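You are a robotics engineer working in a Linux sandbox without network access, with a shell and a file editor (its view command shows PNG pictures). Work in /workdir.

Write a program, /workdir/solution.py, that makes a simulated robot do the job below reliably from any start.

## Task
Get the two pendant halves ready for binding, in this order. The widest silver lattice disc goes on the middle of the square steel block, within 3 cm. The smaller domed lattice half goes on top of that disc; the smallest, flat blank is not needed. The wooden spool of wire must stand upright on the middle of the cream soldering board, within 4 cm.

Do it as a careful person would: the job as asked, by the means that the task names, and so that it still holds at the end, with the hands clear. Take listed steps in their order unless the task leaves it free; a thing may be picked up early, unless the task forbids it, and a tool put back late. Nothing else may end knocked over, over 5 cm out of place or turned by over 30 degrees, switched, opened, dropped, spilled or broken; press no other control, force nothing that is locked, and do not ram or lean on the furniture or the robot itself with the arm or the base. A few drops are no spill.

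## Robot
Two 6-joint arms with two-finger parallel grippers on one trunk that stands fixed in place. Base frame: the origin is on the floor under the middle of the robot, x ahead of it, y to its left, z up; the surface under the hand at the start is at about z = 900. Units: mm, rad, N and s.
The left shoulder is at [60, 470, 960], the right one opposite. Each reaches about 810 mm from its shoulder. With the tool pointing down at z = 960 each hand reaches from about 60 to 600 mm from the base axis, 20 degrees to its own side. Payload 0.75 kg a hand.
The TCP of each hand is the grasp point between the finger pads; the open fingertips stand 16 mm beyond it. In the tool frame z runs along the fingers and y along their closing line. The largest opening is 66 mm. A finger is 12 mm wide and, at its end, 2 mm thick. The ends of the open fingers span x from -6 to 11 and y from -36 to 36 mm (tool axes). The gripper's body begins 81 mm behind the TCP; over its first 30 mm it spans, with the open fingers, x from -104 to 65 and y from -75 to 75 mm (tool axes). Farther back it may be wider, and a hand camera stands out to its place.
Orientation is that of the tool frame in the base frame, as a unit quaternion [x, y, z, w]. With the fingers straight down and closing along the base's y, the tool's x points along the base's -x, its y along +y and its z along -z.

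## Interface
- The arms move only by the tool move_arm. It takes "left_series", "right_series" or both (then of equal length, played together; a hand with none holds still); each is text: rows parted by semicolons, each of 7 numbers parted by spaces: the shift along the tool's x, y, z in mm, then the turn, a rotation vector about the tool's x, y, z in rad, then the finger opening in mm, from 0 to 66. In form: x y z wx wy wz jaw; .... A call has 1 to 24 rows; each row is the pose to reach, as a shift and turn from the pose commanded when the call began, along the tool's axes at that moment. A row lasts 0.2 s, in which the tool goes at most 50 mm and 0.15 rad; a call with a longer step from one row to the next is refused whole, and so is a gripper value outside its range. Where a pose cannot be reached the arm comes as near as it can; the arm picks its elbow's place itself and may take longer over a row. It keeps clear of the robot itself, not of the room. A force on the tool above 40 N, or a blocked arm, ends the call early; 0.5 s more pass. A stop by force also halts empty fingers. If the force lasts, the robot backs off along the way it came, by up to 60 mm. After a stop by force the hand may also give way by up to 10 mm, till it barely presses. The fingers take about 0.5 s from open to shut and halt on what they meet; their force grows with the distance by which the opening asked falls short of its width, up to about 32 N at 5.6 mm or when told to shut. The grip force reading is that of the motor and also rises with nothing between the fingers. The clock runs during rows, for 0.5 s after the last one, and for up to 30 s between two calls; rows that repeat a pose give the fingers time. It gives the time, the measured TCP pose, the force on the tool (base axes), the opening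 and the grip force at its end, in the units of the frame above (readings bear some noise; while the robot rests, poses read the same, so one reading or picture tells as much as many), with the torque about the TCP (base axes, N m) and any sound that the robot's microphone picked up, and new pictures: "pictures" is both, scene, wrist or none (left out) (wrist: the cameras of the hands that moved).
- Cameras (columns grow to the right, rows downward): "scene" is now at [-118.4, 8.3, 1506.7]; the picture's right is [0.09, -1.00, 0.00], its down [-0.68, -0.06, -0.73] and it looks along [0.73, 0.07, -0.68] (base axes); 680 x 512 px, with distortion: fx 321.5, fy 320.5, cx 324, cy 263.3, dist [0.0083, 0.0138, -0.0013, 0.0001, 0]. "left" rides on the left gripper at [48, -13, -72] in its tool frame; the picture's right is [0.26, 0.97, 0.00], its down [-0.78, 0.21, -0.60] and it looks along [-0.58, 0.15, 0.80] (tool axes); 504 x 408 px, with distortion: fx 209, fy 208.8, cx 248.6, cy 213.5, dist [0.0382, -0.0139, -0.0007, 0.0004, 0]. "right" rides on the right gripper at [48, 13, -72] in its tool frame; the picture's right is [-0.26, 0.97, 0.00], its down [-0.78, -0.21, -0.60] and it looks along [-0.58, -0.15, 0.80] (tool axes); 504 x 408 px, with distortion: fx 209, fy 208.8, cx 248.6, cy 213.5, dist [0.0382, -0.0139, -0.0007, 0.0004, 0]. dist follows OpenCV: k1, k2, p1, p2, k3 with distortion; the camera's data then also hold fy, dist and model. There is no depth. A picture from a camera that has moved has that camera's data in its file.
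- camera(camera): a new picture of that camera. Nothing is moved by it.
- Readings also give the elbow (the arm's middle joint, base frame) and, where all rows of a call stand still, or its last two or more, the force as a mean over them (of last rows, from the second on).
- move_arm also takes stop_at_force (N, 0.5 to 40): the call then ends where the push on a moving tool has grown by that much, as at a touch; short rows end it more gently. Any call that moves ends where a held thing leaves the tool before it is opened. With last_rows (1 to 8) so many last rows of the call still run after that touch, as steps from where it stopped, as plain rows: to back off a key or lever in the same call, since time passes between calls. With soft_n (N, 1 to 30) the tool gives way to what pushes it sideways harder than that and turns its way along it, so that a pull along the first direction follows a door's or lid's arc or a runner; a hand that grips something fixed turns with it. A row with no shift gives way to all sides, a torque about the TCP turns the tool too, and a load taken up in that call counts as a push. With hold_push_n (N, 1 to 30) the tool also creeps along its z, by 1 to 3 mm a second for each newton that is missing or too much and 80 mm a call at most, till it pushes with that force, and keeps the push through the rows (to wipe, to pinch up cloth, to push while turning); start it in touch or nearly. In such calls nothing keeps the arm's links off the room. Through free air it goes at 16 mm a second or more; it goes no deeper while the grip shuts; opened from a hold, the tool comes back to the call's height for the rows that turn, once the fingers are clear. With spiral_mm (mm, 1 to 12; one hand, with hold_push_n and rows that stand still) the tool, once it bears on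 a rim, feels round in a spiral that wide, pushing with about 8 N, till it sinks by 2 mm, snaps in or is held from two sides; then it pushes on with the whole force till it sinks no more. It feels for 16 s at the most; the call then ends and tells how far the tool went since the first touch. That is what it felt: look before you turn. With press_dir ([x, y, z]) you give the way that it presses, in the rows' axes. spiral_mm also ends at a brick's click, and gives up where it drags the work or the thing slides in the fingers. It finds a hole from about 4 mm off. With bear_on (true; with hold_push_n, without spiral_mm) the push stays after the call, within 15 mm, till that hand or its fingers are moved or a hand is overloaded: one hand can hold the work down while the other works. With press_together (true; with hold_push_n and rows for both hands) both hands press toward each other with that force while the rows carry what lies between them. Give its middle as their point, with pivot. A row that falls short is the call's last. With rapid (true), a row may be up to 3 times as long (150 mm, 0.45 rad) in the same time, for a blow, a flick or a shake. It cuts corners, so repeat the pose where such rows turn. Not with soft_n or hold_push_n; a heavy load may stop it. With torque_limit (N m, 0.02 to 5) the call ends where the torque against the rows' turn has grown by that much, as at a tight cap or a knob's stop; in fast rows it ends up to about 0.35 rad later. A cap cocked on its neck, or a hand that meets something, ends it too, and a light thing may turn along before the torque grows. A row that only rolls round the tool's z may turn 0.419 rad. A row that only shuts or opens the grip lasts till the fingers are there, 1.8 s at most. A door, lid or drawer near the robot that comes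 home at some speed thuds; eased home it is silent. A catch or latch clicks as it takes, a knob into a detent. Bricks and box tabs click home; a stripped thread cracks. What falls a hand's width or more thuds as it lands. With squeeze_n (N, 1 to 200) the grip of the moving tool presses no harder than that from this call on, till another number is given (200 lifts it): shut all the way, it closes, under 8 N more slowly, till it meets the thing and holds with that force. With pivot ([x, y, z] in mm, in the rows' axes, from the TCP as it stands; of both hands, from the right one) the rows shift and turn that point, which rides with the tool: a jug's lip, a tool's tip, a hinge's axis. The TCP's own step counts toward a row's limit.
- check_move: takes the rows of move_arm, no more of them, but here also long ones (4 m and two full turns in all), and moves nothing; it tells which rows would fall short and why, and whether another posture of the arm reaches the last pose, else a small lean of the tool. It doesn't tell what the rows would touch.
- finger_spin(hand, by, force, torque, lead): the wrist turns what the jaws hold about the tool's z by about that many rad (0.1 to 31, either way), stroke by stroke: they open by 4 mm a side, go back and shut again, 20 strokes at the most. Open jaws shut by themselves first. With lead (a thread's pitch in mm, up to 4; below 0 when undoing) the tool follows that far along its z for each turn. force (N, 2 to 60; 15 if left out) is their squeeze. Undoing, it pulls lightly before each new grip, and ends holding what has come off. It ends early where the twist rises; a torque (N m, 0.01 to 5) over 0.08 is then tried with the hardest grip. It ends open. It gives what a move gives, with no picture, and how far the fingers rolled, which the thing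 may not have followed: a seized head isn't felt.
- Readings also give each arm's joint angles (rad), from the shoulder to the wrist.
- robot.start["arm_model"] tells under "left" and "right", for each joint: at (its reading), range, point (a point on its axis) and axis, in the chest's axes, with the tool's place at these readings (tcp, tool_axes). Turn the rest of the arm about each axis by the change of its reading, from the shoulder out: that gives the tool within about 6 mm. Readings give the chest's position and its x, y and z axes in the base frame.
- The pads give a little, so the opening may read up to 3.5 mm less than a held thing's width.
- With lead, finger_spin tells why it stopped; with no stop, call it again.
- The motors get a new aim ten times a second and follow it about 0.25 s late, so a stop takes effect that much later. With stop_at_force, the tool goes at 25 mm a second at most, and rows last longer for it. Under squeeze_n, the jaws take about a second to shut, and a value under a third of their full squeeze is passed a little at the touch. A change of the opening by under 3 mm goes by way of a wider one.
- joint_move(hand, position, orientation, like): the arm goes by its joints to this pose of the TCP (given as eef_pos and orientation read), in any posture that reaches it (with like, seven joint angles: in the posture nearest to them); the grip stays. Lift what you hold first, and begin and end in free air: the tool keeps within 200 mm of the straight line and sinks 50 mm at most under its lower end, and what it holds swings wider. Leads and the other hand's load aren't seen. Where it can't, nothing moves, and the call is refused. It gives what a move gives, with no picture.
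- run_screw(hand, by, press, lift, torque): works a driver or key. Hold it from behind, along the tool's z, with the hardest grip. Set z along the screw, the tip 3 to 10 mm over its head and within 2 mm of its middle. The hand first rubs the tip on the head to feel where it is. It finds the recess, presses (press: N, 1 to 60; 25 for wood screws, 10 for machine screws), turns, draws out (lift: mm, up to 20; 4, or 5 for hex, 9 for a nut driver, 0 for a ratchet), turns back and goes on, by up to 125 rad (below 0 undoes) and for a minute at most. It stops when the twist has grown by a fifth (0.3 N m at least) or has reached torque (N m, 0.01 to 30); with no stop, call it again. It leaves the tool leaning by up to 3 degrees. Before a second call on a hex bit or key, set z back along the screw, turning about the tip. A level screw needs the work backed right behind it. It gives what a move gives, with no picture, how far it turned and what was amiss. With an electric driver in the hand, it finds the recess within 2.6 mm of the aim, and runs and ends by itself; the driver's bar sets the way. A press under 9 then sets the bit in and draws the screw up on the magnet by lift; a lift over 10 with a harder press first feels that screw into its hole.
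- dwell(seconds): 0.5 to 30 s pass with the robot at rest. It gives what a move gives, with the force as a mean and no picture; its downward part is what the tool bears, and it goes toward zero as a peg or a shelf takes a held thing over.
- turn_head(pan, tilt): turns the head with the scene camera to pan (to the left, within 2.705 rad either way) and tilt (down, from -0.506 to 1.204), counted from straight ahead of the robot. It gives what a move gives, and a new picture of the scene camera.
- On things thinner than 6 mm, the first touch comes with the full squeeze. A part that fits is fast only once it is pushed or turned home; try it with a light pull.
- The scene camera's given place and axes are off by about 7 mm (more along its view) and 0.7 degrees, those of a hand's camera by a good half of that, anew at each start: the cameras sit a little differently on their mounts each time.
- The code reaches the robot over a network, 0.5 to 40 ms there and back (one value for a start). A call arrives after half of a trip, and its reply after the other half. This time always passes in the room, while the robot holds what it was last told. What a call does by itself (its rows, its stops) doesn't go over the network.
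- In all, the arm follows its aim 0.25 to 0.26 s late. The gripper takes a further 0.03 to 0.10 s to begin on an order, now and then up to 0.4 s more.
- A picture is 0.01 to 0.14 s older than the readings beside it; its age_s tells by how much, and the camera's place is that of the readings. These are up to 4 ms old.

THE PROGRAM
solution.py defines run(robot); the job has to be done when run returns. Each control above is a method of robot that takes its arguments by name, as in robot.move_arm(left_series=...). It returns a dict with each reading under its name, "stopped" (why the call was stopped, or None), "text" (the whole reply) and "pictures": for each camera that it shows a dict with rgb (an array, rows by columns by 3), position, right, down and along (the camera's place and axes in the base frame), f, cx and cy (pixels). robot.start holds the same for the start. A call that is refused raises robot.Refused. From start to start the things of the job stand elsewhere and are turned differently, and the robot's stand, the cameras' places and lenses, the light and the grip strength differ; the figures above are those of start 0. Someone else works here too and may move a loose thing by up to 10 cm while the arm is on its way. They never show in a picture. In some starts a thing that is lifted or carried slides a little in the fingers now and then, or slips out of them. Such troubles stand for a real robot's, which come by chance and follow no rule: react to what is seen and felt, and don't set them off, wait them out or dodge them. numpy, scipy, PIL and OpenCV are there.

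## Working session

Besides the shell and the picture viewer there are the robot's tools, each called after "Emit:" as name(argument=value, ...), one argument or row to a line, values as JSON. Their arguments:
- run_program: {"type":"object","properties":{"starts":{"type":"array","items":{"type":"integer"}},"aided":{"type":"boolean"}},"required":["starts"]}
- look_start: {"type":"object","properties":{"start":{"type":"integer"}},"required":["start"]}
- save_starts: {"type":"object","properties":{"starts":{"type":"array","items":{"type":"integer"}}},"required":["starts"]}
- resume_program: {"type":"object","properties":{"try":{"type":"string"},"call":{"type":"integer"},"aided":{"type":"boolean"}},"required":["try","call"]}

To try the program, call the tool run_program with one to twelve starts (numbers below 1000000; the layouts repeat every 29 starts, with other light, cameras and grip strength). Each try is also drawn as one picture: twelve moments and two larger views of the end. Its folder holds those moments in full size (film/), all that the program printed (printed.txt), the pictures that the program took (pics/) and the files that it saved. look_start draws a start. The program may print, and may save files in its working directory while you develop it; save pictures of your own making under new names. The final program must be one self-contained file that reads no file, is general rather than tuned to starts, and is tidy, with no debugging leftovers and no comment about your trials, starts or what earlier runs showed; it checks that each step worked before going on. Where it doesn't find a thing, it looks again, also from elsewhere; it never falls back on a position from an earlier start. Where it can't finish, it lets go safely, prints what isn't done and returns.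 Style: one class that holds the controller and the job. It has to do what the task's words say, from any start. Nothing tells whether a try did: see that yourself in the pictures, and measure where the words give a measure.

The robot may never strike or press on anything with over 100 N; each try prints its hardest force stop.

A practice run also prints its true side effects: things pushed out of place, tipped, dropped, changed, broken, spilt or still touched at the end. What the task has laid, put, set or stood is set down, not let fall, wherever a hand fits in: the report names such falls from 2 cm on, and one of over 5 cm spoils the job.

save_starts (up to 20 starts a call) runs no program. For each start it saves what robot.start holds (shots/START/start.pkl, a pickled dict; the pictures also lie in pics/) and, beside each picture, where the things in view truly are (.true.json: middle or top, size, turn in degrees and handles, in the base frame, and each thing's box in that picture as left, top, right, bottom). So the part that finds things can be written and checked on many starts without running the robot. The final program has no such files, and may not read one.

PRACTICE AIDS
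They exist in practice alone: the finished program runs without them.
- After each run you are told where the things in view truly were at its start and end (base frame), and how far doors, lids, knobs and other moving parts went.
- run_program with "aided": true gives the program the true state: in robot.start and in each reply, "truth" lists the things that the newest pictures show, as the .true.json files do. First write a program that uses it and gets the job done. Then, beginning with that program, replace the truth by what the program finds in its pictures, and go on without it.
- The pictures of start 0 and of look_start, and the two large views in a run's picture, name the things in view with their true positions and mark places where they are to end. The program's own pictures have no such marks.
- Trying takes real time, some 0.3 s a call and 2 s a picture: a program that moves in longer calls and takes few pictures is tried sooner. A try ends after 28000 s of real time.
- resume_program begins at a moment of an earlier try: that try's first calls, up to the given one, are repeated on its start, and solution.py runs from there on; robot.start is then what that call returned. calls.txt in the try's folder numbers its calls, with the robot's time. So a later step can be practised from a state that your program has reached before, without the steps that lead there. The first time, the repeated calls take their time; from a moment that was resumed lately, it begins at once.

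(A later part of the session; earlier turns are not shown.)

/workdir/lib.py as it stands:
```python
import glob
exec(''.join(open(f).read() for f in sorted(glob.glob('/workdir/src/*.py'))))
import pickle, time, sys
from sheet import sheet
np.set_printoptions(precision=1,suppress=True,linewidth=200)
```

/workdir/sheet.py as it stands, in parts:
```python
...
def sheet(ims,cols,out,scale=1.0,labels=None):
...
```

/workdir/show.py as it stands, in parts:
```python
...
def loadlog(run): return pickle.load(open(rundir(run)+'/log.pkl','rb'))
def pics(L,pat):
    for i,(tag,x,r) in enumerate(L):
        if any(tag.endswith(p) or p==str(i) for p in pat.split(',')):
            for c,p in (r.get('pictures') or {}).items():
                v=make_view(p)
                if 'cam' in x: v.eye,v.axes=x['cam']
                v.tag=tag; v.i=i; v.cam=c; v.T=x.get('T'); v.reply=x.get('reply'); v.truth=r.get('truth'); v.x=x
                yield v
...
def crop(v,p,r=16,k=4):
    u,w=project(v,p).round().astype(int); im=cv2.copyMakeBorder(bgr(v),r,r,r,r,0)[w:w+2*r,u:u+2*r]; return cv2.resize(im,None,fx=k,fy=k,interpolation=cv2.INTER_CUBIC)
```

Emit:
run_program(
  starts=[136,137,138,139,140,141,142,143,144,145,146,147],
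)

```text
start 136: the program ran to its end; ended at 195 s after 138 calls; force stops 0; side effects: none; picture: runs/020_start136/film.png
truly, at the start (base frame, mm): part-formed pendant half middle [416.0, 237.0, 902.0], turned 22.0 degrees; steel bench block top [535.0, 240.0, 920.0], turned 90.0 degrees; finished pendant half middle [403.0, 308.0, 904.0], turned 49.0 degrees; binding wire spool middle [637.0, 205.0, 925.0], turned 12.0 degrees; soldering board top [441.0, 12.0, 914.0], turned -156.0 degrees; gas knob middle [560.0, -409.0, 1056.0], turned to 0.0 degrees (shut 0.0, open 90.0); spark button middle [551.0, -383.0, 1025.0], slid to -0.0 (shut 0.0, open 5.0); butane torch middle [566.0, -425.0, 972.0], turned -70.0 degrees; steel bench block middle [535.0, 240.0, 910.0], turned 96.0 degrees; soldering board middle [441.0, 12.0, 907.0], turned -154.0 degrees; medium doming die middle [560.0, 370.0, 926.0], turned -90.0 degrees; nail brush middle [512.0, -700.0, 917.0], turned -90.0 degrees; pendant blank middle [565.0, -289.0, 901.0], turned -90.0 degrees; burnt ring middle [660.0, -429.0, 902.0], turned -60.0 degrees; silver ring middle [535.0, -186.0, 906.0], turned -90.0 degrees
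truly, at the end (base frame, mm): part-formed pendant half middle [539.0, 237.0, 922.0], turned 36.0 degrees; steel bench block top [535.0, 240.0, 920.0], turned 90.0 degrees; finished pendant half middle [539.0, 234.0, 926.0], turned 51.0 degrees; binding wire spool middle [447.0, -1.0, 939.0], turned -13.0 degrees; soldering board top [441.0, 12.0, 914.0], turned -156.0 degrees; nail brush middle [512.0, -700.0, 917.0], turned -90.0 degrees; small ball punch middle [560.0, 618.0, 953.0], turned -90.0 degrees; punch rack middle [560.0, 670.0, 920.0], turned -90.0 degrees; medium ball punch middle [560.0, 566.0, 955.0], turned -90.0 degrees
truly, parts that move: gas knob turns from 0 (shut) to 90 (open) degrees: 0 at the start, 0 to 0 on the way, 0 at the end; spark button slides from 0 (shut) to 5 (open) mm: -0 at the start, -0 to -0 on the way, -0 at the end; chain-nose pliers handle turns from 0 (shut) to 28 (open) degrees: 0 at the start, 0 to 0 on the way, 0 at the end
Trouble: looking for the disc at [434. 252.] showed dome.
Trouble: looking for the disc at [428. 332.] showed dome.
The disc is 3 mm from the middle of the block.
The dome is 10 mm from the middle of the block.
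The spool is 14 mm from the middle of the board.
The job is done.

start 137: the program ran to its end; ended at 212 s after 135 calls; force stops 0; side effects: none; picture: runs/020_start137/film.png
truly, at the start (base frame, mm): part-formed pendant half middle [266.0, 319.0, 902.0], turned -103.0 degrees; steel bench block top [567.0, 184.0, 920.0], turned -175.0 degrees; finished pendant half middle [280.0, 185.0, 904.0], turned 132.0 degrees; binding wire spool middle [495.0, 13.0, 925.0], turned 117.0 degrees; soldering board top [313.0, -8.0, 914.0], turned 41.0 degrees; medium doming die middle [560.0, 320.0, 926.0], turned -90.0 degrees; gas knob middle [560.0, -453.0, 1056.0], turned to 0.0 degrees (shut 0.0, open 90.0); spark button middle [551.0, -427.0, 1025.0], slid to -0.0 (shut 0.0, open 5.0); steel bench block middle [567.0, 184.0, 910.0], turned -169.0 degrees; butane torch middle [566.0, -469.0, 972.0], turned -70.0 degrees; small ball punch middle [560.0, 568.0, 953.0], turned -90.0 degrees; smaller ball punch middle [560.0, 620.0, 952.0], turned -90.0 degrees; soldering board middle [313.0, -8.0, 907.0], turned 43.0 degrees; pendant blank middle [565.0, -333.0, 901.0], turned -90.0 degrees; punch rack middle [560.0, 620.0, 920.0], turned -90.0 degrees; slim ball punch middle [560.0, 672.0, 951.0], turned -90.0 degrees
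truly, at the end (base frame, mm): part-formed pendant half middle [569.0, 182.0, 922.0], turned -98.0 degrees; steel bench block top [567.0, 184.0, 920.0], turned -175.0 degrees; finished pendant half middle [569.0, 182.0, 926.0], turned 162.0 degrees; binding wire spool middle [319.0, -17.0, 939.0], turned 76.0 degrees; soldering board top [313.0, -8.0, 914.0], turned 41.0 degrees; nail brush middle [512.0, -750.0, 917.0], turned -90.0 degrees; smallest ball punch middle [560.0, 724.0, 950.0], turned -90.0 degrees; slim ball punch middle [560.0, 672.0, 951.0], turned -90.0 degrees; smaller ball punch middle [560.0, 620.0, 952.0], turned -90.0 degrees; small ball punch middle [560.0, 568.0, 953.0], turned -90.0 degrees; punch rack middle [560.0, 620.0, 920.0], turned -90.0 degrees; medium ball punch middle [560.0, 516.0, 955.0], turned -90.0 degrees; gas knob middle [560.0, -453.0, 1056.0], turned to 0.0 degrees (shut 0.0, open 90.0)
truly, parts that move: gas knob turns from 0 (shut) to 90 (open) degrees: 0 at the start, 0 to 0 on the way, 0 at the end; spark button slides from 0 (shut) to 5 (open) mm: -0 at the start, -0 to -0 on the way, -0 at the end; chain-nose pliers handle turns from 0 (shut) to 28 (open) degrees: 0 at the start, 0 to 0 on the way, 0 at the end
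The disc is 3 mm from the middle of the block.
The dome is 1 mm from the middle of the block.
Trouble: looking for the spool at [500.  12.] showed nothing.
Trouble: stopped in row 13 (left hand): the held thing left the tool; the commanded pose is now the measured one.
The spool is 11 mm from the middle of the board.
The job is done.

start 138: the program ran to its end; ended at 160 s after 109 calls; force stops 0; side effects: none; picture: runs/020_start138/film.png
truly, at the start (base frame, mm): part-formed pendant half middle [451.0, 202.0, 902.0], turned 8.0 degrees; steel bench block top [606.0, 137.0, 920.0], turned -9.0 degrees; finished pendant half middle [310.0, 96.0, 904.0], turned 4.0 degrees; binding wire spool middle [594.0, -2.0, 925.0], turned 33.0 degrees; soldering board top [380.0, -243.0, 914.0], turned 46.0 degrees; soldering board middle [380.0, -243.0, 907.0], turned 48.0 degrees; steel bench block middle [606.0, 137.0, 910.0], turned -3.0 degrees; silver ring middle [593.0, -299.0, 906.0], turned -90.0 degrees; silver ring middle [585.0, -323.0, 906.0], turned -90.0 degrees; medium doming die middle [610.0, 320.0, 926.0], turned -90.0 degrees
truly, at the end (base frame, mm): part-formed pendant half middle [610.0, 135.0, 922.0], turned 22.0 degrees; steel bench block top [606.0, 137.0, 920.0], turned -9.0 degrees; finished pendant half middle [609.0, 133.0, 926.0], turned 42.0 degrees; binding wire spool middle [389.0, -233.0, 939.0], turned 12.0 degrees; soldering board top [380.0, -243.0, 914.0], turned 46.0 degrees; nail brush middle [562.0, -750.0, 917.0], turned -90.0 degrees; smallest ball punch middle [610.0, 724.0, 950.0], turned -90.0 degrees; slim ball punch middle [610.0, 672.0, 951.0], turned -90.0 degrees; gas knob middle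 [610.0, -546.0, 1056.0], turned to 0.0 degrees (shut 0.0, open 90.0); smaller ball punch middle [610.0, 620.0, 952.0], turned -90.0 degrees; spark button middle [601.0, -521.0, 1025.0], slid to -0.0 (shut 0.0, open 5.0)
truly, parts that move: gas knob turns from 0 (shut) to 90 (open) degrees: 0 at the start, 0 to 0 on the way, 0 at the end; spark button slides from 0 (shut) to 5 (open) mm: -0 at the start, -0 to -0 on the way, -0 at the end; chain-nose pliers handle turns from 0 (shut) to 28 (open) degrees: 0 at the start, 0 to 0 on the way, 0 at the end
The disc is 6 mm from the middle of the block.
The dome is 17 mm from the middle of the block.
The spool is 13 mm from the middle of the board.
The job is done.

start 139: the program ran to its end; ended at 172 s after 120 calls; force stops 0; side effects: none; picture: runs/020_start139/film.png
truly, at the start (base frame, mm): part-formed pendant half middle [335.0, 153.0, 902.0], turned -179.0 degrees; steel bench block top [563.0, 192.0, 920.0], turned -14.0 degrees; finished pendant half middle [379.0, 62.0, 904.0], turned -80.0 degrees; binding wire spool middle [628.0, -28.0, 925.0], turned 42.0 degrees; soldering board top [352.0, -102.0, 914.0], turned -17.0 degrees; soldering board middle [352.0, -102.0, 907.0], turned -15.0 degrees; steel bench block middle [563.0, 192.0, 910.0], turned -8.0 degrees; medium doming die middle [560.0, 320.0, 926.0], turned -90.0 degrees; silver ring middle [578.0, -263.0, 906.0], turned -90.0 degrees; silver ring middle [570.0, -287.0, 906.0], turned -90.0 degrees; silver ring middle [602.0, -263.0, 906.0], turned -90.0 degrees; parts dish middle [590.0, -280.0, 909.0], turned -90.0 degrees; silver ring middle [590.0, -301.0, 906.0], turned -90.0 degrees; silver ring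 middle [610.0, -287.0, 906.0], turned -90.0 degrees
truly, at the end (base frame, mm): part-formed pendant half middle [566.0, 190.0, 922.0], turned -161.0 degrees; steel bench block top [563.0, 192.0, 920.0], turned -14.0 degrees; finished pendant half middle [567.0, 191.0, 926.0], turned -58.0 degrees; binding wire spool middle [358.0, -98.0, 939.0], turned 57.0 degrees; soldering board top [351.0, -101.0, 914.0], turned -17.0 degrees; nail brush middle [512.0, -750.0, 917.0], turned -90.0 degrees; smallest ball punch middle [560.0, 724.0, 950.0], turned -90.0 degrees; slim ball punch middle [560.0, 672.0, 951.0], turned -90.0 degrees; smaller ball punch middle [560.0, 620.0, 952.0], turned -90.0 degrees; small ball punch middle [560.0, 568.0, 953.0], turned -90.0 degrees; punch rack middle [560.0, 620.0, 920.0], turned -90.0 degrees; medium ball punch middle [560.0, 516.0, 955.0], turned -90.0 degrees
truly, parts that move: gas knob turns from 0 (shut) to 90 (open) degrees: 0 at the start, 0 to 0 on the way, 0 at the end; chain-nose pliers handle turns from 0 (shut) to 28 (open) degrees: 0 at the start, 0 to 0 on the way, 0 at the end; spark button slides from 0 (shut) to 5 (open) mm: -0 at the start, -0 to -0 on the way, -0 at the end; sweeps drawer slides from 0 (shut) to 260 (open) mm: 0 at the start, 0 to 0 on the way, 0 at the end
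The disc is 4 mm from the middle of the block.
The dome is 5 mm from the middle of the block.
The spool is 8 mm from the middle of the board.
The job is done.

start 140: the program ran to its end; ended at 163 s after 120 calls; force stops 0; side effects: none; picture: runs/020_start140/film.png
truly, at the start (base frame, mm): part-formed pendant half middle [411.0, 320.0, 902.0], turned 68.0 degrees; steel bench block top [566.0, 192.0, 920.0], turned 122.0 degrees; finished pendant half middle [302.0, 168.0, 904.0], turned 26.0 degrees; binding wire spool middle [497.0, 1.0, 925.0], turned 162.0 degrees; soldering board top [319.0, 25.0, 914.0], turned 25.0 degrees; soldering board middle [319.0, 25.0, 907.0], turned 27.0 degrees; silver ring middle [485.0, -213.0, 906.0], turned -90.0 degrees; silver ring middle [477.0, -237.0, 906.0], turned -90.0 degrees; silver ring middle [509.0, -213.0, 906.0], turned -90.0 degrees; parts dish middle [497.0, -230.0, 909.0], turned -90.0 degrees; medium doming die middle [560.0, 370.0, 926.0], turned -90.0 degrees; silver ring middle [497.0, -251.0, 906.0], turned -90.0 degrees; silver ring middle [517.0, -237.0, 906.0], turned -90.0 degrees; hand file middle [572.0, -225.0, 911.0], turned -86.0 degrees; steel bench block middle [566.0, 192.0, 910.0], turned 128.0 degrees; medium ball punch middle [560.0, 566.0, 955.0], turned -90.0 degrees
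truly, at the end (base frame, mm): part-formed pendant half middle [570.0, 190.0, 922.0], turned 64.0 degrees; steel bench block top [566.0, 192.0, 920.0], turned 122.0 degrees; finished pendant half middle [571.0, 188.0, 926.0], turned 51.0 degrees; binding wire spool middle [326.0, 13.0, 939.0], turned 149.0 degrees; soldering board top [319.0, 25.0, 914.0], turned 25.0 degrees; nail brush middle [512.0, -700.0, 917.0], turned -90.0 degrees; slim ball punch middle [560.0, 722.0, 951.0], turned -90.0 degrees; gas knob middle [502.0, -460.0, 1056.0], turned to 0.0 degrees (shut 0.0, open 90.0); smaller ball punch middle [560.0, 670.0, 952.0], turned -90.0 degrees; smallest ball punch middle [560.0, 774.0, 950.0], turned -90.0 degrees; small ball punch middle [560.0, 618.0, 953.0], turned -90.0 degrees; spark button middle [493.0, -434.0, 1025.0], slid to -0.0 (shut 0.0, open 5.0); punch rack middle [560.0, 670.0, 920.0], turned -90.0 degrees; medium ball punch middle [560.0, 566.0, 955.0], turned -90.0 degrees; butane torch middle [508.0, -476.0, 972.0], turned -70.0 degrees
truly, parts that move: gas knob turns from 0 (shut) to 90 (open) degrees: 0 at the start, 0 to 0 on the way, 0 at the end; spark button slides from 0 (shut) to 5 (open) mm: -0 at the start, -0 to -0 on the way, -0 at the end; chain-nose pliers handle turns from 0 (shut) to 28 (open) degrees: 0 at the start, 0 to 0 on the way, 0 at the end
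The disc is 5 mm from the middle of the block.
The dome is 12 mm from the middle of the block.
The spool is 15 mm from the middle of the board.
The job is done.

start 141: the program ran to its end; ended at 155 s after 107 calls; force stops 0; side effects: none; picture: runs/020_start141/film.png
truly, at the start (base frame, mm): part-formed pendant half middle [469.0, 105.0, 902.0], turned 93.0 degrees; steel bench block top [587.0, 90.0, 920.0], turned 154.0 degrees; finished pendant half middle [332.0, 92.0, 904.0], turned -179.0 degrees; binding wire spool middle [583.0, -88.0, 925.0], turned 138.0 degrees; soldering board top [370.0, -131.0, 914.0], turned -159.0 degrees; soldering board middle [370.0, -131.0, 907.0], turned -157.0 degrees; steel bench block middle [587.0, 90.0, 910.0], turned 160.0 degrees; medium doming die middle [610.0, 320.0, 926.0], turned -90.0 degrees; silver ring middle [593.0, -230.0, 906.0], turned -90.0 degrees; silver ring middle [585.0, -254.0, 906.0], turned -90.0 degrees; parts dish middle [605.0, -247.0, 909.0], turned -90.0 degrees; silver ring middle [617.0, -230.0, 906.0], turned -90.0 degrees; silver ring middle [605.0, -268.0, 906.0], turned -90.0 degrees; silver ring middle [625.0, -253.0, 906.0], turned -90.0 degrees
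truly, at the end (base frame, mm): part-formed pendant half middle [590.0, 88.0, 922.0], turned 111.0 degrees; steel bench block top [587.0, 90.0, 920.0], turned 154.0 degrees; finished pendant half middle [587.0, 87.0, 926.0], turned -160.0 degrees; binding wire spool middle [373.0, -131.0, 939.0], turned 150.0 degrees; soldering board top [370.0, -131.0, 914.0], turned -159.0 degrees; nail brush middle [562.0, -750.0, 917.0], turned -90.0 degrees; smallest ball punch middle [610.0, 724.0, 950.0], turned -90.0 degrees; slim ball punch middle [610.0, 672.0, 951.0], turned -90.0 degrees; smaller ball punch middle [610.0, 620.0, 952.0], turned -90.0 degrees
truly, parts that move: chain-nose pliers handle turns from 0 (shut) to 28 (open) degrees: 0 at the start, 0 to 0 on the way, 0 at the end; spark button slides from 0 (shut) to 5 (open) mm: -0 at the start, -0 to -0 on the way, -0 at the end; gas knob turns from 0 (shut) to 90 (open) degrees: 0 at the start, 0 to 0 on the way, 0 at the end
The disc is 4 mm from the middle of the block.
The dome is 14 mm from the middle of the block.
The spool is 2 mm from the middle of the board.
The job is done.

start 142: the program ran to its end; ended at 568 s after 336 calls; force stops 0; side effects: none; picture: runs/020_start142/film.png
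truly, at the start (base frame, mm): part-formed pendant half middle [385.0, 296.0, 902.0], turned 103.0 degrees; steel bench block top [536.0, 179.0, 920.0], turned -56.0 degrees; finished pendant half middle [332.0, 99.0, 904.0], turned 53.0 degrees; binding wire spool middle [605.0, -66.0, 925.0], turned -41.0 degrees; soldering board top [301.0, -183.0, 914.0], turned -82.0 degrees; soldering board middle [301.0, -183.0, 907.0], turned -80.0 degrees; steel bench block middle [536.0, 179.0, 910.0], turned -50.0 degrees; silver ring middle [478.0, -263.0, 906.0], turned -90.0 degrees; silver ring middle [470.0, -287.0, 906.0], turned -90.0 degrees; medium doming die middle [560.0, 320.0, 926.0], turned -90.0 degrees; silver ring middle [502.0, -263.0, 906.0], turned -90.0 degrees; parts dish middle [490.0, -280.0, 909.0], turned -90.0 degrees; silver ring middle [510.0, -286.0, 906.0], turned -90.0 degrees; hand file middle [565.0, -275.0, 911.0], turned -86.0 degrees; pendant blank middle [500.0, -390.0, 901.0], turned -90.0 degrees; medium ball punch middle [560.0, 516.0, 955.0], turned -90.0 degrees
truly, at the end (base frame, mm): part-formed pendant half middle [539.0, 176.0, 922.0], turned 91.0 degrees; steel bench block top [536.0, 179.0, 920.0], turned -56.0 degrees; finished pendant half middle [540.0, 174.0, 926.0], turned 73.0 degrees; binding wire spool middle [305.0, -181.0, 939.0], turned -51.0 degrees; soldering board top [301.0, -183.0, 914.0], turned -82.0 degrees; gas knob middle [495.0, -510.0, 1056.0], turned to 0.0 degrees (shut 0.0, open 90.0); nail brush middle [512.0, -750.0, 917.0], turned -90.0 degrees; spark button middle [486.0, -484.0, 1025.0], slid to -0.0 (shut 0.0, open 5.0); smallest ball punch middle [560.0, 724.0, 950.0], turned -90.0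 degrees; butane torch middle [501.0, -526.0, 972.0], turned -70.0 degrees; slim ball punch middle [560.0, 672.0, 951.0], turned -90.0 degrees; smaller ball punch middle [560.0, 620.0, 952.0], turned -90.0 degrees; small ball punch middle [560.0, 568.0, 953.0], turned -90.0 degrees; punch rack middle [560.0, 620.0, 920.0], turned -90.0 degrees; medium ball punch middle [560.0, 516.0, 955.0], turned -90.0 degrees
truly, parts that move: gas knob turns from 0 (shut) to 90 (open) degrees: 0 at the start, 0 to 0 on the way, 0 at the end; spark button slides from 0 (shut) to 5 (open) mm: -0 at the start, -0 to -0 on the way, -0 at the end; chain-nose pliers handle turns from 0 (shut) to 28 (open) degrees: 0 at the start, 0 to 0 on the way, 0 at the end; sweeps drawer slides from 0 (shut) to 260 (open) mm: 0 at the start, 0 to 0 on the way, 0 at the end
Trouble: the disc is no longer under the hand.
Trouble: stopped in row 10 (left hand): the held thing left the tool; the commanded pose is now the measured one.
The disc is 3 mm from the middle of the block.
The dome is 10 mm from the middle of the block.
Trouble: stopped in row 24 (right hand): the held thing left the tool; the commanded pose is now the measured one.
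Trouble: stopped in row 1 (right hand): the held thing left the tool; the commanded pose is now the measured one.
Trouble: the right hand cannot look at [276.  20.].
Trouble: the right hand cannot look at [276.  20.].
Trouble: looking for the spool at [278.   6.] showed nothing.
Trouble: no hand can take the spool from [ 720. -234.] to its place.
Trouble: the right hand cannot look at [276.  14.].
Trouble: looking for the spool at [ 702. -322.] showed nothing.
Trouble: looking for the spool at [ 730. -240.] showed nothing.
Trouble: looking for the spool at [ 718. -324.] showed nothing.
Trouble: looking for the spool at [ 732. -240.] showed nothing.
Trouble: looking for the spool at [282.  14.] showed nothing.
Trouble: the right hand cannot look at [276.  22.].
Trouble: looking for the spool at [280.  14.] showed nothing.
Trouble: looking for the spool at [ 718. -326.] showed nothing.
The spool is 5 mm from the middle of the board.
The job is done.

start 143: the program ran to its end; ended at 178 s after 120 calls; force stops 0; side effects: none; picture: runs/020_start143/film.png
truly, at the start (base frame, mm): part-formed pendant half middle [368.0, 298.0, 902.0], turned 170.0 degrees; steel bench block top [517.0, 162.0, 920.0], turned -101.0 degrees; finished pendant half middle [267.0, 83.0, 904.0], turned 149.0 degrees; binding wire spool middle [564.0, 43.0, 925.0], turned -61.0 degrees; soldering board top [363.0, -75.0, 914.0], turned -65.0 degrees; soldering board middle [363.0, -75.0, 907.0], turned -63.0 degrees; steel bench block middle [517.0, 162.0, 910.0], turned -95.0 degrees; medium doming die middle [560.0, 320.0, 926.0], turned -90.0 degrees; silver ring middle [491.0, -287.0, 906.0], turned -90.0 degrees; parts dish middle [511.0, -280.0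, 909.0], turned -90.0 degrees; hand file middle [586.0, -275.0, 911.0], turned -86.0 degrees; medium ball punch middle [560.0, 516.0, 955.0], turned -90.0 degrees
truly, at the end (base frame, mm): part-formed pendant half middle [516.0, 161.0, 922.0], turned 164.0 degrees; steel bench block top [517.0, 162.0, 920.0], turned -101.0 degrees; finished pendant half middle [517.0, 161.0, 926.0], turned 176.0 degrees; binding wire spool middle [365.0, -83.0, 939.0], turned -73.0 degrees; soldering board top [363.0, -75.0, 914.0], turned -65.0 degrees; nail brush middle [512.0, -750.0, 917.0], turned -90.0 degrees; gas knob middle [516.0, -510.0, 1056.0], turned to 0.0 degrees (shut 0.0, open 90.0); smallest ball punch middle [560.0, 724.0, 950.0], turned -90.0 degrees; slim ball punch middle [560.0, 672.0, 951.0], turned -90.0 degrees; smaller ball punch middle [560.0, 620.0, 952.0], turned -90.0 degrees; spark button middle [507.0, -484.0, 1025.0], slid to -0.0 (shut 0.0, open 5.0); butane torch middle [522.0, -526.0, 972.0], turned -70.0 degrees; small ball punch middle [560.0, 568.0, 953.0], turned -90.0 degrees; punch rack middle [560.0, 620.0, 920.0], turned -90.0 degrees; medium ball punch middle [560.0, 516.0, 955.0], turned -90.0 degrees
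truly, parts that move: gas knob turns from 0 (shut) to 90 (open) degrees: 0 at the start, 0 to 0 on the way, 0 at the end; spark button slides from 0 (shut) to 5 (open) mm: -0 at the start, -0 to -0 on the way, -0 at the end; chain-nose pliers handle turns from 0 (shut) to 28 (open) degrees: 0 at the start, 0 to 0 on the way, 0 at the end
The disc is 2 mm from the middle of the block.
The dome is 4 mm from the middle of the block.
Trouble: looking for the spool at [580.  48.] showed nothing.
The spool is 6 mm from the middle of the board.
The job is done.

start 144: the program ran to its end; ended at 160 s after 108 calls; force stops 0; side effects: none; picture: runs/020_start144/film.png
truly, at the start (base frame, mm): part-formed pendant half middle [434.0, 67.0, 902.0], turned 10.0 degrees; steel bench block top [535.0, -12.0, 920.0], turned -15.0 degrees; finished pendant half middle [258.0, 19.0, 904.0], turned -16.0 degrees; binding wire spool middle [547.0, -150.0, 925.0], turned -89.0 degrees; soldering board top [338.0, -195.0, 914.0], turned 6.0 degrees; soldering board middle [338.0, -195.0, 907.0], turned 8.0 degrees; steel bench block middle [535.0, -12.0, 910.0], turned -9.0 degrees; silver ring middle [543.0, -346.0, 906.0], turned -90.0 degrees; silver ring middle [535.0, -370.0, 906.0], turned -90.0 degrees; silver ring middle [567.0, -346.0, 906.0], turned -90.0 degrees; parts dish middle [555.0, -363.0, 909.0], turned -90.0 degrees; silver ring middle [555.0, -384.0, 906.0], turned -90.0 degrees; silver ring middle [575.0, -370.0, 906.0], turned -90.0 degrees; hand file middle [630.0, -358.0, 911.0], turned -86.0 degrees; medium doming die middle [560.0, 270.0, 926.0], turned -90.0 degrees; pendant blank middle [565.0, -473.0, 901.0], turned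 -90.0 degrees
truly, at the end (base frame, mm): part-formed pendant half middle [533.0, -13.0, 922.0], turned 7.0 degrees; steel bench block top [535.0, -12.0, 920.0], turned -15.0 degrees; finished pendant half middle [533.0, -14.0, 926.0], turned -53.0 degrees; binding wire spool middle [338.0, -193.0, 939.0], turned -77.0 degrees; soldering board top [338.0, -195.0, 914.0], turned 6.0 degrees; nail brush middle [512.0, -800.0, 917.0], turned -90.0 degrees; gas knob middle [560.0, -593.0, 1056.0], turned to 0.0 degrees (shut 0.0, open 90.0); spark button middle [551.0, -568.0, 1025.0], slid to -0.0 (shut 0.0, open 5.0); smallest ball punch middle [560.0, 674.0, 950.0], turned -90.0 degrees; butane torch middle [566.0, -609.0, 972.0], turned -70.0 degrees; slim ball punch middle [560.0, 622.0, 951.0], turned -90.0 degrees; smaller ball punch middle [560.0, 570.0, 952.0], turned -90.0 degrees; punch rack middle [560.0, 570.0, 920.0], turned -90.0 degrees; small ball punch middle [560.0, 518.0, 953.0], turned -90.0 degrees
truly, parts that move: spark button slides from 0 (shut) to 5 (open) mm: -0 at the start, -0 to -0 on the way, -0 at the end; gas knob turns from 0 (shut) to 90 (open) degrees: 0 at the start, 0 to 0 on the way, 0 at the end; chain-nose pliers handle turns from 0 (shut) to 28 (open) degrees: 0 at the start, 0 to 0 on the way, 0 at the end; sweeps drawer slides from 0 (shut) to 260 (open) mm: 0 at the start, 0 to 0 on the way, 0 at the end
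The disc is 3 mm from the middle of the block.
The dome is 2 mm from the middle of the block.
The spool is 3 mm from the middle of the board.
The job is done.

start 145: the program ran to its end; ended at 157 s after 111 calls; force stops 0; side effects: none; picture: runs/020_start145/film.png
truly, at the start (base frame, mm): part-formed pendant half middle [461.0, 305.0, 902.0], turned 46.0 degrees; steel bench block top [600.0, 221.0, 920.0], turned 63.0 degrees; finished pendant half middle [325.0, 286.0, 904.0], turned 131.0 degrees; binding wire spool middle [679.0, 56.0, 925.0], turned -179.0 degrees; soldering board top [400.0, 82.0, 914.0], turned -11.0 degrees; medium doming die middle [610.0, 370.0, 926.0], turned -90.0 degrees; steel bench block middle [600.0, 221.0, 910.0], turned 69.0 degrees; soldering board middle [400.0, 82.0, 907.0], turned -9.0 degrees; gas knob middle [610.0, -387.0, 1056.0], turned to 0.0 degrees (shut 0.0, open 90.0); spark button middle [601.0, -361.0, 1025.0], slid to -0.0 (shut 0.0, open 5.0); butane torch middle [616.0, -403.0, 972.0], turned -70.0 degrees; small ball punch middle [610.0, 618.0, 953.0], turned -90.0 degrees; nail brush middle [562.0, -700.0, 917.0], turned -90.0 degrees; smaller ball punch middle [610.0, 670.0, 952.0], turned -90.0 degrees; punch rack middle [610.0, 670.0, 920.0], turned -90.0 degrees
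truly, at the end (base frame, mm): part-formed pendant half middle [603.0, 220.0, 922.0], turned 43.0 degrees; steel bench block top [600.0, 221.0, 920.0], turned 63.0 degrees; finished pendant half middle [603.0, 221.0, 926.0], turned 139.0 degrees; binding wire spool middle [396.0, 66.0, 939.0], turned 122.0 degrees; soldering board top [400.0, 82.0, 914.0], turned -11.0 degrees; nail brush middle [562.0, -700.0, 917.0], turned -90.0 degrees; slim ball punch middle [610.0, 722.0, 951.0], turned -90.0 degrees; smaller ball punch middle [610.0, 670.0, 952.0], turned -90.0 degrees; smallest ball punch middle [610.0, 774.0, 950.0], turned -90.0 degrees; small ball punch middle [610.0, 618.0, 953.0], turned -90.0 degrees; punch rack middle [610.0, 670.0, 920.0], turned -90.0 degrees
truly, parts that move: gas knob turns from 0 (shut) to 90 (open) degrees: 0 at the start, 0 to 0 on the way, 0 at the end; spark button slides from 0 (shut) to 5 (open) mm: -0 at the start, -0 to -0 on the way, -0 at the end; chain-nose pliers handle turns from 0 (shut) to 28 (open) degrees: 0 at the start, 0 to 0 on the way, 0 at the end
The disc is 4 mm from the middle of the block.
The dome is 0 mm from the middle of the block.
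The spool is 16 mm from the middle of the board.
The job is done.

start 146: the program ran to its end; ended at 456 s after 205 calls; force stops 0; side effects: wire spool tipped; picture: runs/020_start146/film.png
truly, at the start (base frame, mm): part-formed pendant half middle [295.0, 302.0, 902.0], turned -1.0 degrees; steel bench block top [486.0, 123.0, 920.0], turned -176.0 degrees; finished pendant half middle [317.0, 102.0, 904.0], turned 85.0 degrees; binding wire spool middle [585.0, 31.0, 925.0], turned -178.0 degrees; soldering board top [371.0, -62.0, 914.0], turned -38.0 degrees; soldering board middle [371.0, -62.0, 907.0], turned -36.0 degrees; steel bench block middle [486.0, 123.0, 910.0], turned -170.0 degrees; medium doming die middle [560.0, 320.0, 926.0], turned -90.0 degrees; silver ring middle [474.0, -287.0, 906.0], turned -90.0 degrees; parts dish middle [494.0, -280.0, 909.0], turned -90.0 degrees; hand file middle [569.0, -275.0, 911.0], turned -86.0 degrees; medium ball punch middle [560.0, 516.0, 955.0], turned -90.0 degrees; pendant blank middle [504.0, -390.0, 901.0], turned -90.0 degrees
truly, at the end (base frame, mm): part-formed pendant half middle [485.0, 123.0, 922.0], turned -7.0 degrees; steel bench block top [486.0, 123.0, 920.0], turned -176.0 degrees; finished pendant half middle [485.0, 121.0, 926.0], turned 101.0 degrees; binding wire spool middle [511.0, -19.0, 917.0], turned 171.0 degrees; soldering board top [371.0, -62.0, 914.0], turned -38.0 degrees; nail brush middle [512.0, -750.0, 917.0], turned -90.0 degrees; gas knob middle [499.0, -510.0, 1056.0], turned to 0.0 degrees (shut 0.0, open 90.0); spark button middle [490.0, -484.0, 1025.0], slid to -0.0 (shut 0.0, open 5.0); smallest ball punch middle [560.0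, 724.0, 950.0], turned -90.0 degrees; slim ball punch middle [560.0, 672.0, 951.0], turned -90.0 degrees; butane torch middle [505.0, -526.0, 972.0], turned -70.0 degrees; smaller ball punch middle [560.0, 620.0, 952.0], turned -90.0 degrees; small ball punch middle [560.0, 568.0, 953.0], turned -90.0 degrees; punch rack middle [560.0, 620.0, 920.0], turned -90.0 degrees; medium ball punch middle [560.0, 516.0, 955.0], turned -90.0 degrees
truly, parts that move: gas knob turns from 0 (shut) to 90 (open) degrees: 0 at the start, 0 to 0 on the way, 0 at the end; spark button slides from 0 (shut) to 5 (open) mm: -0 at the start, -0 to -0 on the way, -0 at the end; chain-nose pliers handle turns from 0 (shut) to 28 (open) degrees: 0 at the start, 0 to 0 on the way, 0 at the end; sweeps drawer slides from 0 (shut) to 260 (open) mm: 0 at the start, 0 to 0 on the way, 0 at the end; kitchen scale tare button slides from 0 (shut) to 2 (open) mm: -0 at the start, -0 to -0 on the way, -0 at the end; tweezers leaf turns from 0 (shut) to 5 (open) degrees: -0 at the start, -0 to -0 on the way, -0 at the end
Trouble: the disc is no longer under the hand.
The disc is 2 mm from the middle of the block.
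The dome is 5 mm from the middle of the block.
Trouble: stopped in row 14 (left hand): the held thing left the tool; the commanded pose is now the measured one.
Trouble: stopped in row 3 (right hand): the held thing left the tool; the commanded pose is now the measured one.
Trouble: looking for the spool at [ 550. -258.] showed nothing.
Trouble: no hand can take the spool from [650. 568.] to its place.
Trouble: looking for the spool at [ 556. -258.] showed nothing.
Trouble: no hand can take the spool from [638. 566.] to its place.
Trouble: looking for the spool at [ 704. -240.] showed nothing.
Trouble: no hand can take the spool from [ 708. -190.] to its place.
Trouble: looking for the spool at [ 708. -338.] showed nothing.
Trouble: looking for the spool at [ 692. -334.] showed nothing.
Trouble: looking for the spool at [650. 568.] showed nothing.
Trouble: no hand can take the spool from [638. 566.] to its place.
Trouble: looking for the spool at [ 544. -256.] showed nothing.
Trouble: looking for the spool at [ 706. -338.] showed nothing.
Trouble: looking for the spool at [ 716. -242.] showed nothing.
Trouble: looking for the spool at [ 720. -244.] showed nothing.
Trouble: looking for the spool at [ 544. -260.] showed nothing.
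Trouble: no hand can take the spool from [ 702. -188.] to its place.
Trouble: looking for the spool at [ 708. -338.] showed nothing.
Trouble: looking for the spool at [ 694. -342.] showed nothing.
Trouble: looking for the spool at [ 556. -256.] showed nothing.
Not done: placing the spool

start 147: the program ran to its end; ended at 184 s after 121 calls; force stops 0; side effects: none; picture: runs/020_start147/film.png
truly, at the start (base frame, mm): part-formed pendant half middle [451.0, 289.0, 902.0], turned -116.0 degrees; steel bench block top [638.0, 107.0, 920.0], turned -34.0 degrees; finished pendant half middle [308.0, 41.0, 904.0], turned 92.0 degrees; binding wire spool middle [537.0, 12.0, 925.0], turned -71.0 degrees; soldering board top [370.0, -103.0, 914.0], turned -65.0 degrees; soldering board middle [370.0, -103.0, 907.0], turned -63.0 degrees; medium doming die middle [560.0, 320.0, 926.0], turned -90.0 degrees; silver ring middle [580.0, -263.0, 906.0], turned -90.0 degrees; silver ring middle [572.0, -287.0, 906.0], turned -90.0 degrees; steel bench block middle [638.0, 107.0, 910.0], turned -28.0 degrees; parts dish middle [592.0, -280.0, 909.0], turned -90.0 degrees; silver ring middle [604.0, -263.0, 906.0], turned -90.0 degrees; silver ring middle [592.0, -301.0, 906.0], turned -90.0 degrees; silver ring middle [612.0, -287.0, 906.0], turned -90.0 degrees
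truly, at the end (base frame, mm): part-formed pendant half middle [642.0, 106.0, 922.0], turned -132.0 degrees; steel bench block top [638.0, 107.0, 920.0], turned -34.0 degrees; finished pendant half middle [643.0, 106.0, 926.0], turned 117.0 degrees; binding wire spool middle [374.0, -114.0, 939.0], turned -89.0 degrees; soldering board top [370.0, -103.0, 914.0], turned -65.0 degrees; nail brush middle [512.0, -750.0, 917.0], turned -90.0 degrees; smallest ball punch middle [560.0, 724.0, 950.0], turned -90.0 degrees; slim ball punch middle [560.0, 672.0, 951.0], turned -90.0 degrees; smaller ball punch middle [560.0, 620.0, 952.0], turned -90.0 degrees; small ball punch middle [560.0, 568.0, 953.0], turned -90.0 degrees; punch rack middle [560.0, 620.0, 920.0], turned -90.0 degrees; medium ball punch middle [560.0, 516.0, 955.0], turned -90.0 degrees; gas knob middle [597.0, -510.0, 1056.0], turned to 0.0 degrees (shut 0.0, open 90.0)
truly, parts that move: gas knob turns from 0 (shut) to 90 (open) degrees: 0 at the start, 0 to 0 on the way, 0 at the end; chain-nose pliers handle turns from 0 (shut) to 28 (open) degrees: 0 at the start, 0 to 0 on the way, 0 at the end; spark button slides from 0 (shut) to 5 (open) mm: -0 at the start, -0 to -0 on the way, -0 at the end
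The disc is 6 mm from the middle of the block.
Trouble: looking for the dome at [314.  42.] showed nothing.
The dome is 4 mm from the middle of the block.
The spool is 7 mm from the middle of the board.
The job is done.
```

```bash
cd /workdir && for s in 146 142; do echo == $s; awk '/plan_grip spool/{f=1} f' runs/020_start$s/debug.txt | sed 's/  */ /g; s/ L\[.*//' | grep -v -e park -e picture -e "find_slab" -e look_down -e "sink/" | cut -c1-125 | head -38; done; cat > t45.py <<'EOF'
from show import *
ims=[];lab=[]
V=list(pics(loadlog('20:146'),'survey'))
for v in V[4:10]: ims.append(crop(v,np.array([511,-19,917.]),30,4)); lab.append(f'146 {v.i}')
V=list(pics(loadlog('20:142'),'survey'))
for v in V[6:14:1][:6]: ims.append(crop(v,np.array([276,14,917.]),30,4)); lab.append(f'142 {v.i}')
sheet(ims,6,'v/a.png',1,labels=lab)
EOF
python3 t45.py
```

```text
== 146
 * plan_grip spool left cost - lean 0.85 head -0.70 -1.04
 * find_spool [586.4 19.8 906.4] tilt [-0.8 0.4] seen 0.74 score 2.47
 * plan_grip spool left cost - lean 0.85 head -0.71 -1.05
 89 examine_spool/follow l [560.2 41.7 982.8] F [18.8, -15.8, 1.5] 65.6
 * find_spool [583.4 23.4 908.2] tilt [-2.8 -1.4] seen 0.78 score 2.43
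 91 surround_spool/reach/follow l [566. 40.3 955.8] F [2.7, -3.9, 5.3] 65.6
 92 surround_spool/reach/follow l [566. 40.4 955.6] F [-15.2, 12.4, -2.3] 65.6
 93 surround_spool/reach/follow l [567.1 39. 959.2] F [-16.4, 14.7, -2.5] 65.6
 94 surround_spool/reach/follow l [587.9 21.2 930.2] F [-17.8, 15.6, -1.3] 65.6
 95 surround_spool/reach/follow l [588.6 19.3 931.5] F [3.6, -1.4, -2.5] 65.6
 96 surround_spool/reach/follow l [587.6 19.5 935.9] F [18.3, -16.8, -1.7] 65.6
 97 grasp/set_jaw l [586.2 20.5 934.8] F [9.9, -9.7, 0.3] 30.9
 * plan_carry top 982 first [586.2 20.5 968. ] mid [449.9 5. 981.9] end [333. -8.4 981.9]
 98 carry/reach/follow l [585.9 21.9 965.5] F [0.8, 1.1, -8.1] 30.9
 99 sight_goal/carry/follow l [471.6 7.8 982.3] F [-2.5, 1.9, 2.4] 0.0
PRINT Trouble: stopped in row 14 (left hand): the held thing left the tool; the commanded pose is now the measured one.
 100 recover/set_jaw l [471.9 7.9 982.3] F [-2.9, 3.1, 3.3] 0.0
 * read_scene Y[ 692 -334 900]--1.4 Y[ 714 -242 900]--1.3 Y[510 -30 900]--1.3
 * plan_lying_grip right lean 0.95 head 1.45
 * calibrate_mount [ 49.6 15.2 -75.4] 0.61
 * find_spool [506.3 -27. 896. ] tilt [-2.7 -0.6] seen 0.92 score 2.01
 * plan_lying_grip right lean 0.95 head 1.45
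 108 examine_spool/follow r [506.6 -14.9 949.8] F [4.2, 1.7, 4.6] 65.9
 * find_spool [504.9 -18. 897.5] tilt [-0.7 -0.1] seen 0.94 score 1.71
 110 surround_lying_spool/follow r [504.5 -5.9 947.7] F [-15.6, -12.8, -0.3] 65.9
 111 surround_lying_spool/reach/follow r [504.3 -8.2 927.7] F [3.7, 1.6, 6.3] 65.9
 120 grasp/set_jaw r [505.3 -8.2 900.4] F [-11.9, -6.9, 2.8] 31.0
 * plan_carry top 961 first [505.3 -8.2 928.7] mid [351.6 -50.9 958.1] end [ 295.1 -194.4 944.5]
 121 carry/reach/follow r [505.3 -9. 934.2] F [-2.6, -1.8, -0.3] 0.0
PRINT Trouble: stopped in row 3 (right hand): the held thing left the tool; the commanded pose is now the measured one.
 122 recover/set_jaw r [505.3 -9. 934.2] F [-2.2, -1.3, -0.3] 0.0
 * read_scene Y[ 692 -338 900]--1.3 Y[ 716 -242 900]--1.3 Y[ 550 -258 900]--1.0
 * plan_lying_grip right lean 0.95 head 1.17
 * find_spool [ 547.3 -263.5 901.2] tilt [ 0.3 -0.1] seen 0.23 score 1.02
PRINT Trouble: looking for the spool at [ 550. -258.] showed nothing.
 * read_scene S[650 568 900]--1.1 Y[ 720 -244 900]--1.4 Y[ 698 -332 900]--1.4 Y[ 556 -264 900]--1.1
 * plan_grip None
 * plan_grip spool left cost - lean 0.60 head -1.13 -1.03
== 142
 * plan_grip spool right cost - lean 0.90 head 0.62 0.59
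 * calibrate_mount None
 * find_spool [604.1 -67.6 898.4] tilt [2.2 1.3] seen 0.85 score 2.30
 * plan_grip spool right cost - lean 0.75 head 0.64 0.89
 112 examine_spool/follow r [577.7 -82.6 968.9] F [20.0, 13.3, 1.2] 66.0
 * calibrate_mount [ 46.3 14.4 -70.6] 0.33
 * find_spool [605.8 -70.2 896. ] tilt [2.6 1.2] seen 0.81 score 2.29
 114 surround_spool/reach/follow r [590.1 -80.4 950.1] F [-15.7, -10.8, -1.3] 66.0
 115 surround_spool/reach/follow r [610.4 -68. 920.5] F [-18.9, -12.1, -1.5] 66.0
 116 grasp/set_jaw r [611.5 -67.4 920.4] F [-14.9, -9.5, -0.5] 31.2
 * plan_carry top 967 first [611.5 -67.4 952.7] mid [ 405.4 -131.7 966.5] end [ 240.1 -253.8 966.5]
 117 carry/reach/follow r [610.8 -67.6 954.3] F [-0.2, 0.5, -8.6] 31.2
 118 sight_goal/carry/follow r [ 374.8 -144.4 970.1] F [4.2, 4.6, 4.4] 8.8
PRINT Trouble: stopped in row 24 (right hand): the held thing left the tool; the commanded pose is now the measured one.
 119 recover/set_jaw r [ 374. -144.4 969.6] F [0.9, 2.0, 2.2] 0.0
PRINT Trouble: stopped in row 1 (right hand): the held thing left the tool; the commanded pose is now the measured one.
 * read_scene Y[ 424 -136 900]--1.6 Y[ 722 -230 900]--1.6 Y[ 706 -324 900]--1.0
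 * plan_lying_grip right lean 0.30 head 0.17
 * calibrate_mount [ 46.4 14.4 -70.1] 0.66
 * find_spool [ 408.2 -133.3 900. ] tilt [-0.2 3.6] seen 0.95 score 2.21
 * plan_lying_grip right lean 0.30 head 0.17
 125 examine_spool/follow r [ 389.6 -135.9 955.5] F [11.3, 12.9, 1.3] 66.0
 * find_spool [ 409.5 -138.3 898. ] tilt [-0.2 3.4] seen 0.83 score 2.13
 127 surround_lying_spool/follow r [ 410.9 -136.6 945.7] F [-10.4, -9.8, -2.2] 66.0
 128 surround_lying_spool/reach/follow r [ 411.3 -138.3 925.5] F [1.3, 2.6, 6.5] 66.0
 137 grasp/set_jaw r [ 409.7 -138.6 898.5] F [5.5, 4.4, 6.6] 31.2
 * plan_carry top 932 first [ 409.7 -138.6 932.1] mid [379.1 -14.3 932.1] end [265.2 -2.2 932. ]
 138 carry/reach/follow r [ 409.4 -138.1 931.4] F [0.7, 0.1, -8.9] 30.9
 139 carry/follow r [266.8 -2.5 928.3] F [8.0, 22.1, 0.0] 29.9
 140 carry/follow r [266. -3.1 928.3] F [7.5, 22.3, 0.1] 29.9
 159 set_down/release/set_jaw r [265.7 -3.1 897.9] F [-2.3, -11.1, -1.3] 66.0
 160 release/reach/follow r [254.5 3.4 953.3] F [0.7, -0.5, -8.0] 66.0
 * read_scene Y[276 20 900]--1.8 Y[ 724 -232 900]--1.6 Y[ 716 -320 900]--1.1
 * plan_lying_grip right lean 0.95 head 2.64
PRINT Trouble: the right hand cannot look at [276. 20.].
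 * read_scene Y[276 20 900]--1.8 Y[ 724 -232 900]--1.6 Y[ 704 -322 900]--1.0
 * plan_lying_grip right lean 0.95 head 2.64
PRINT Trouble: the right hand cannot look at [276. 20.].
```

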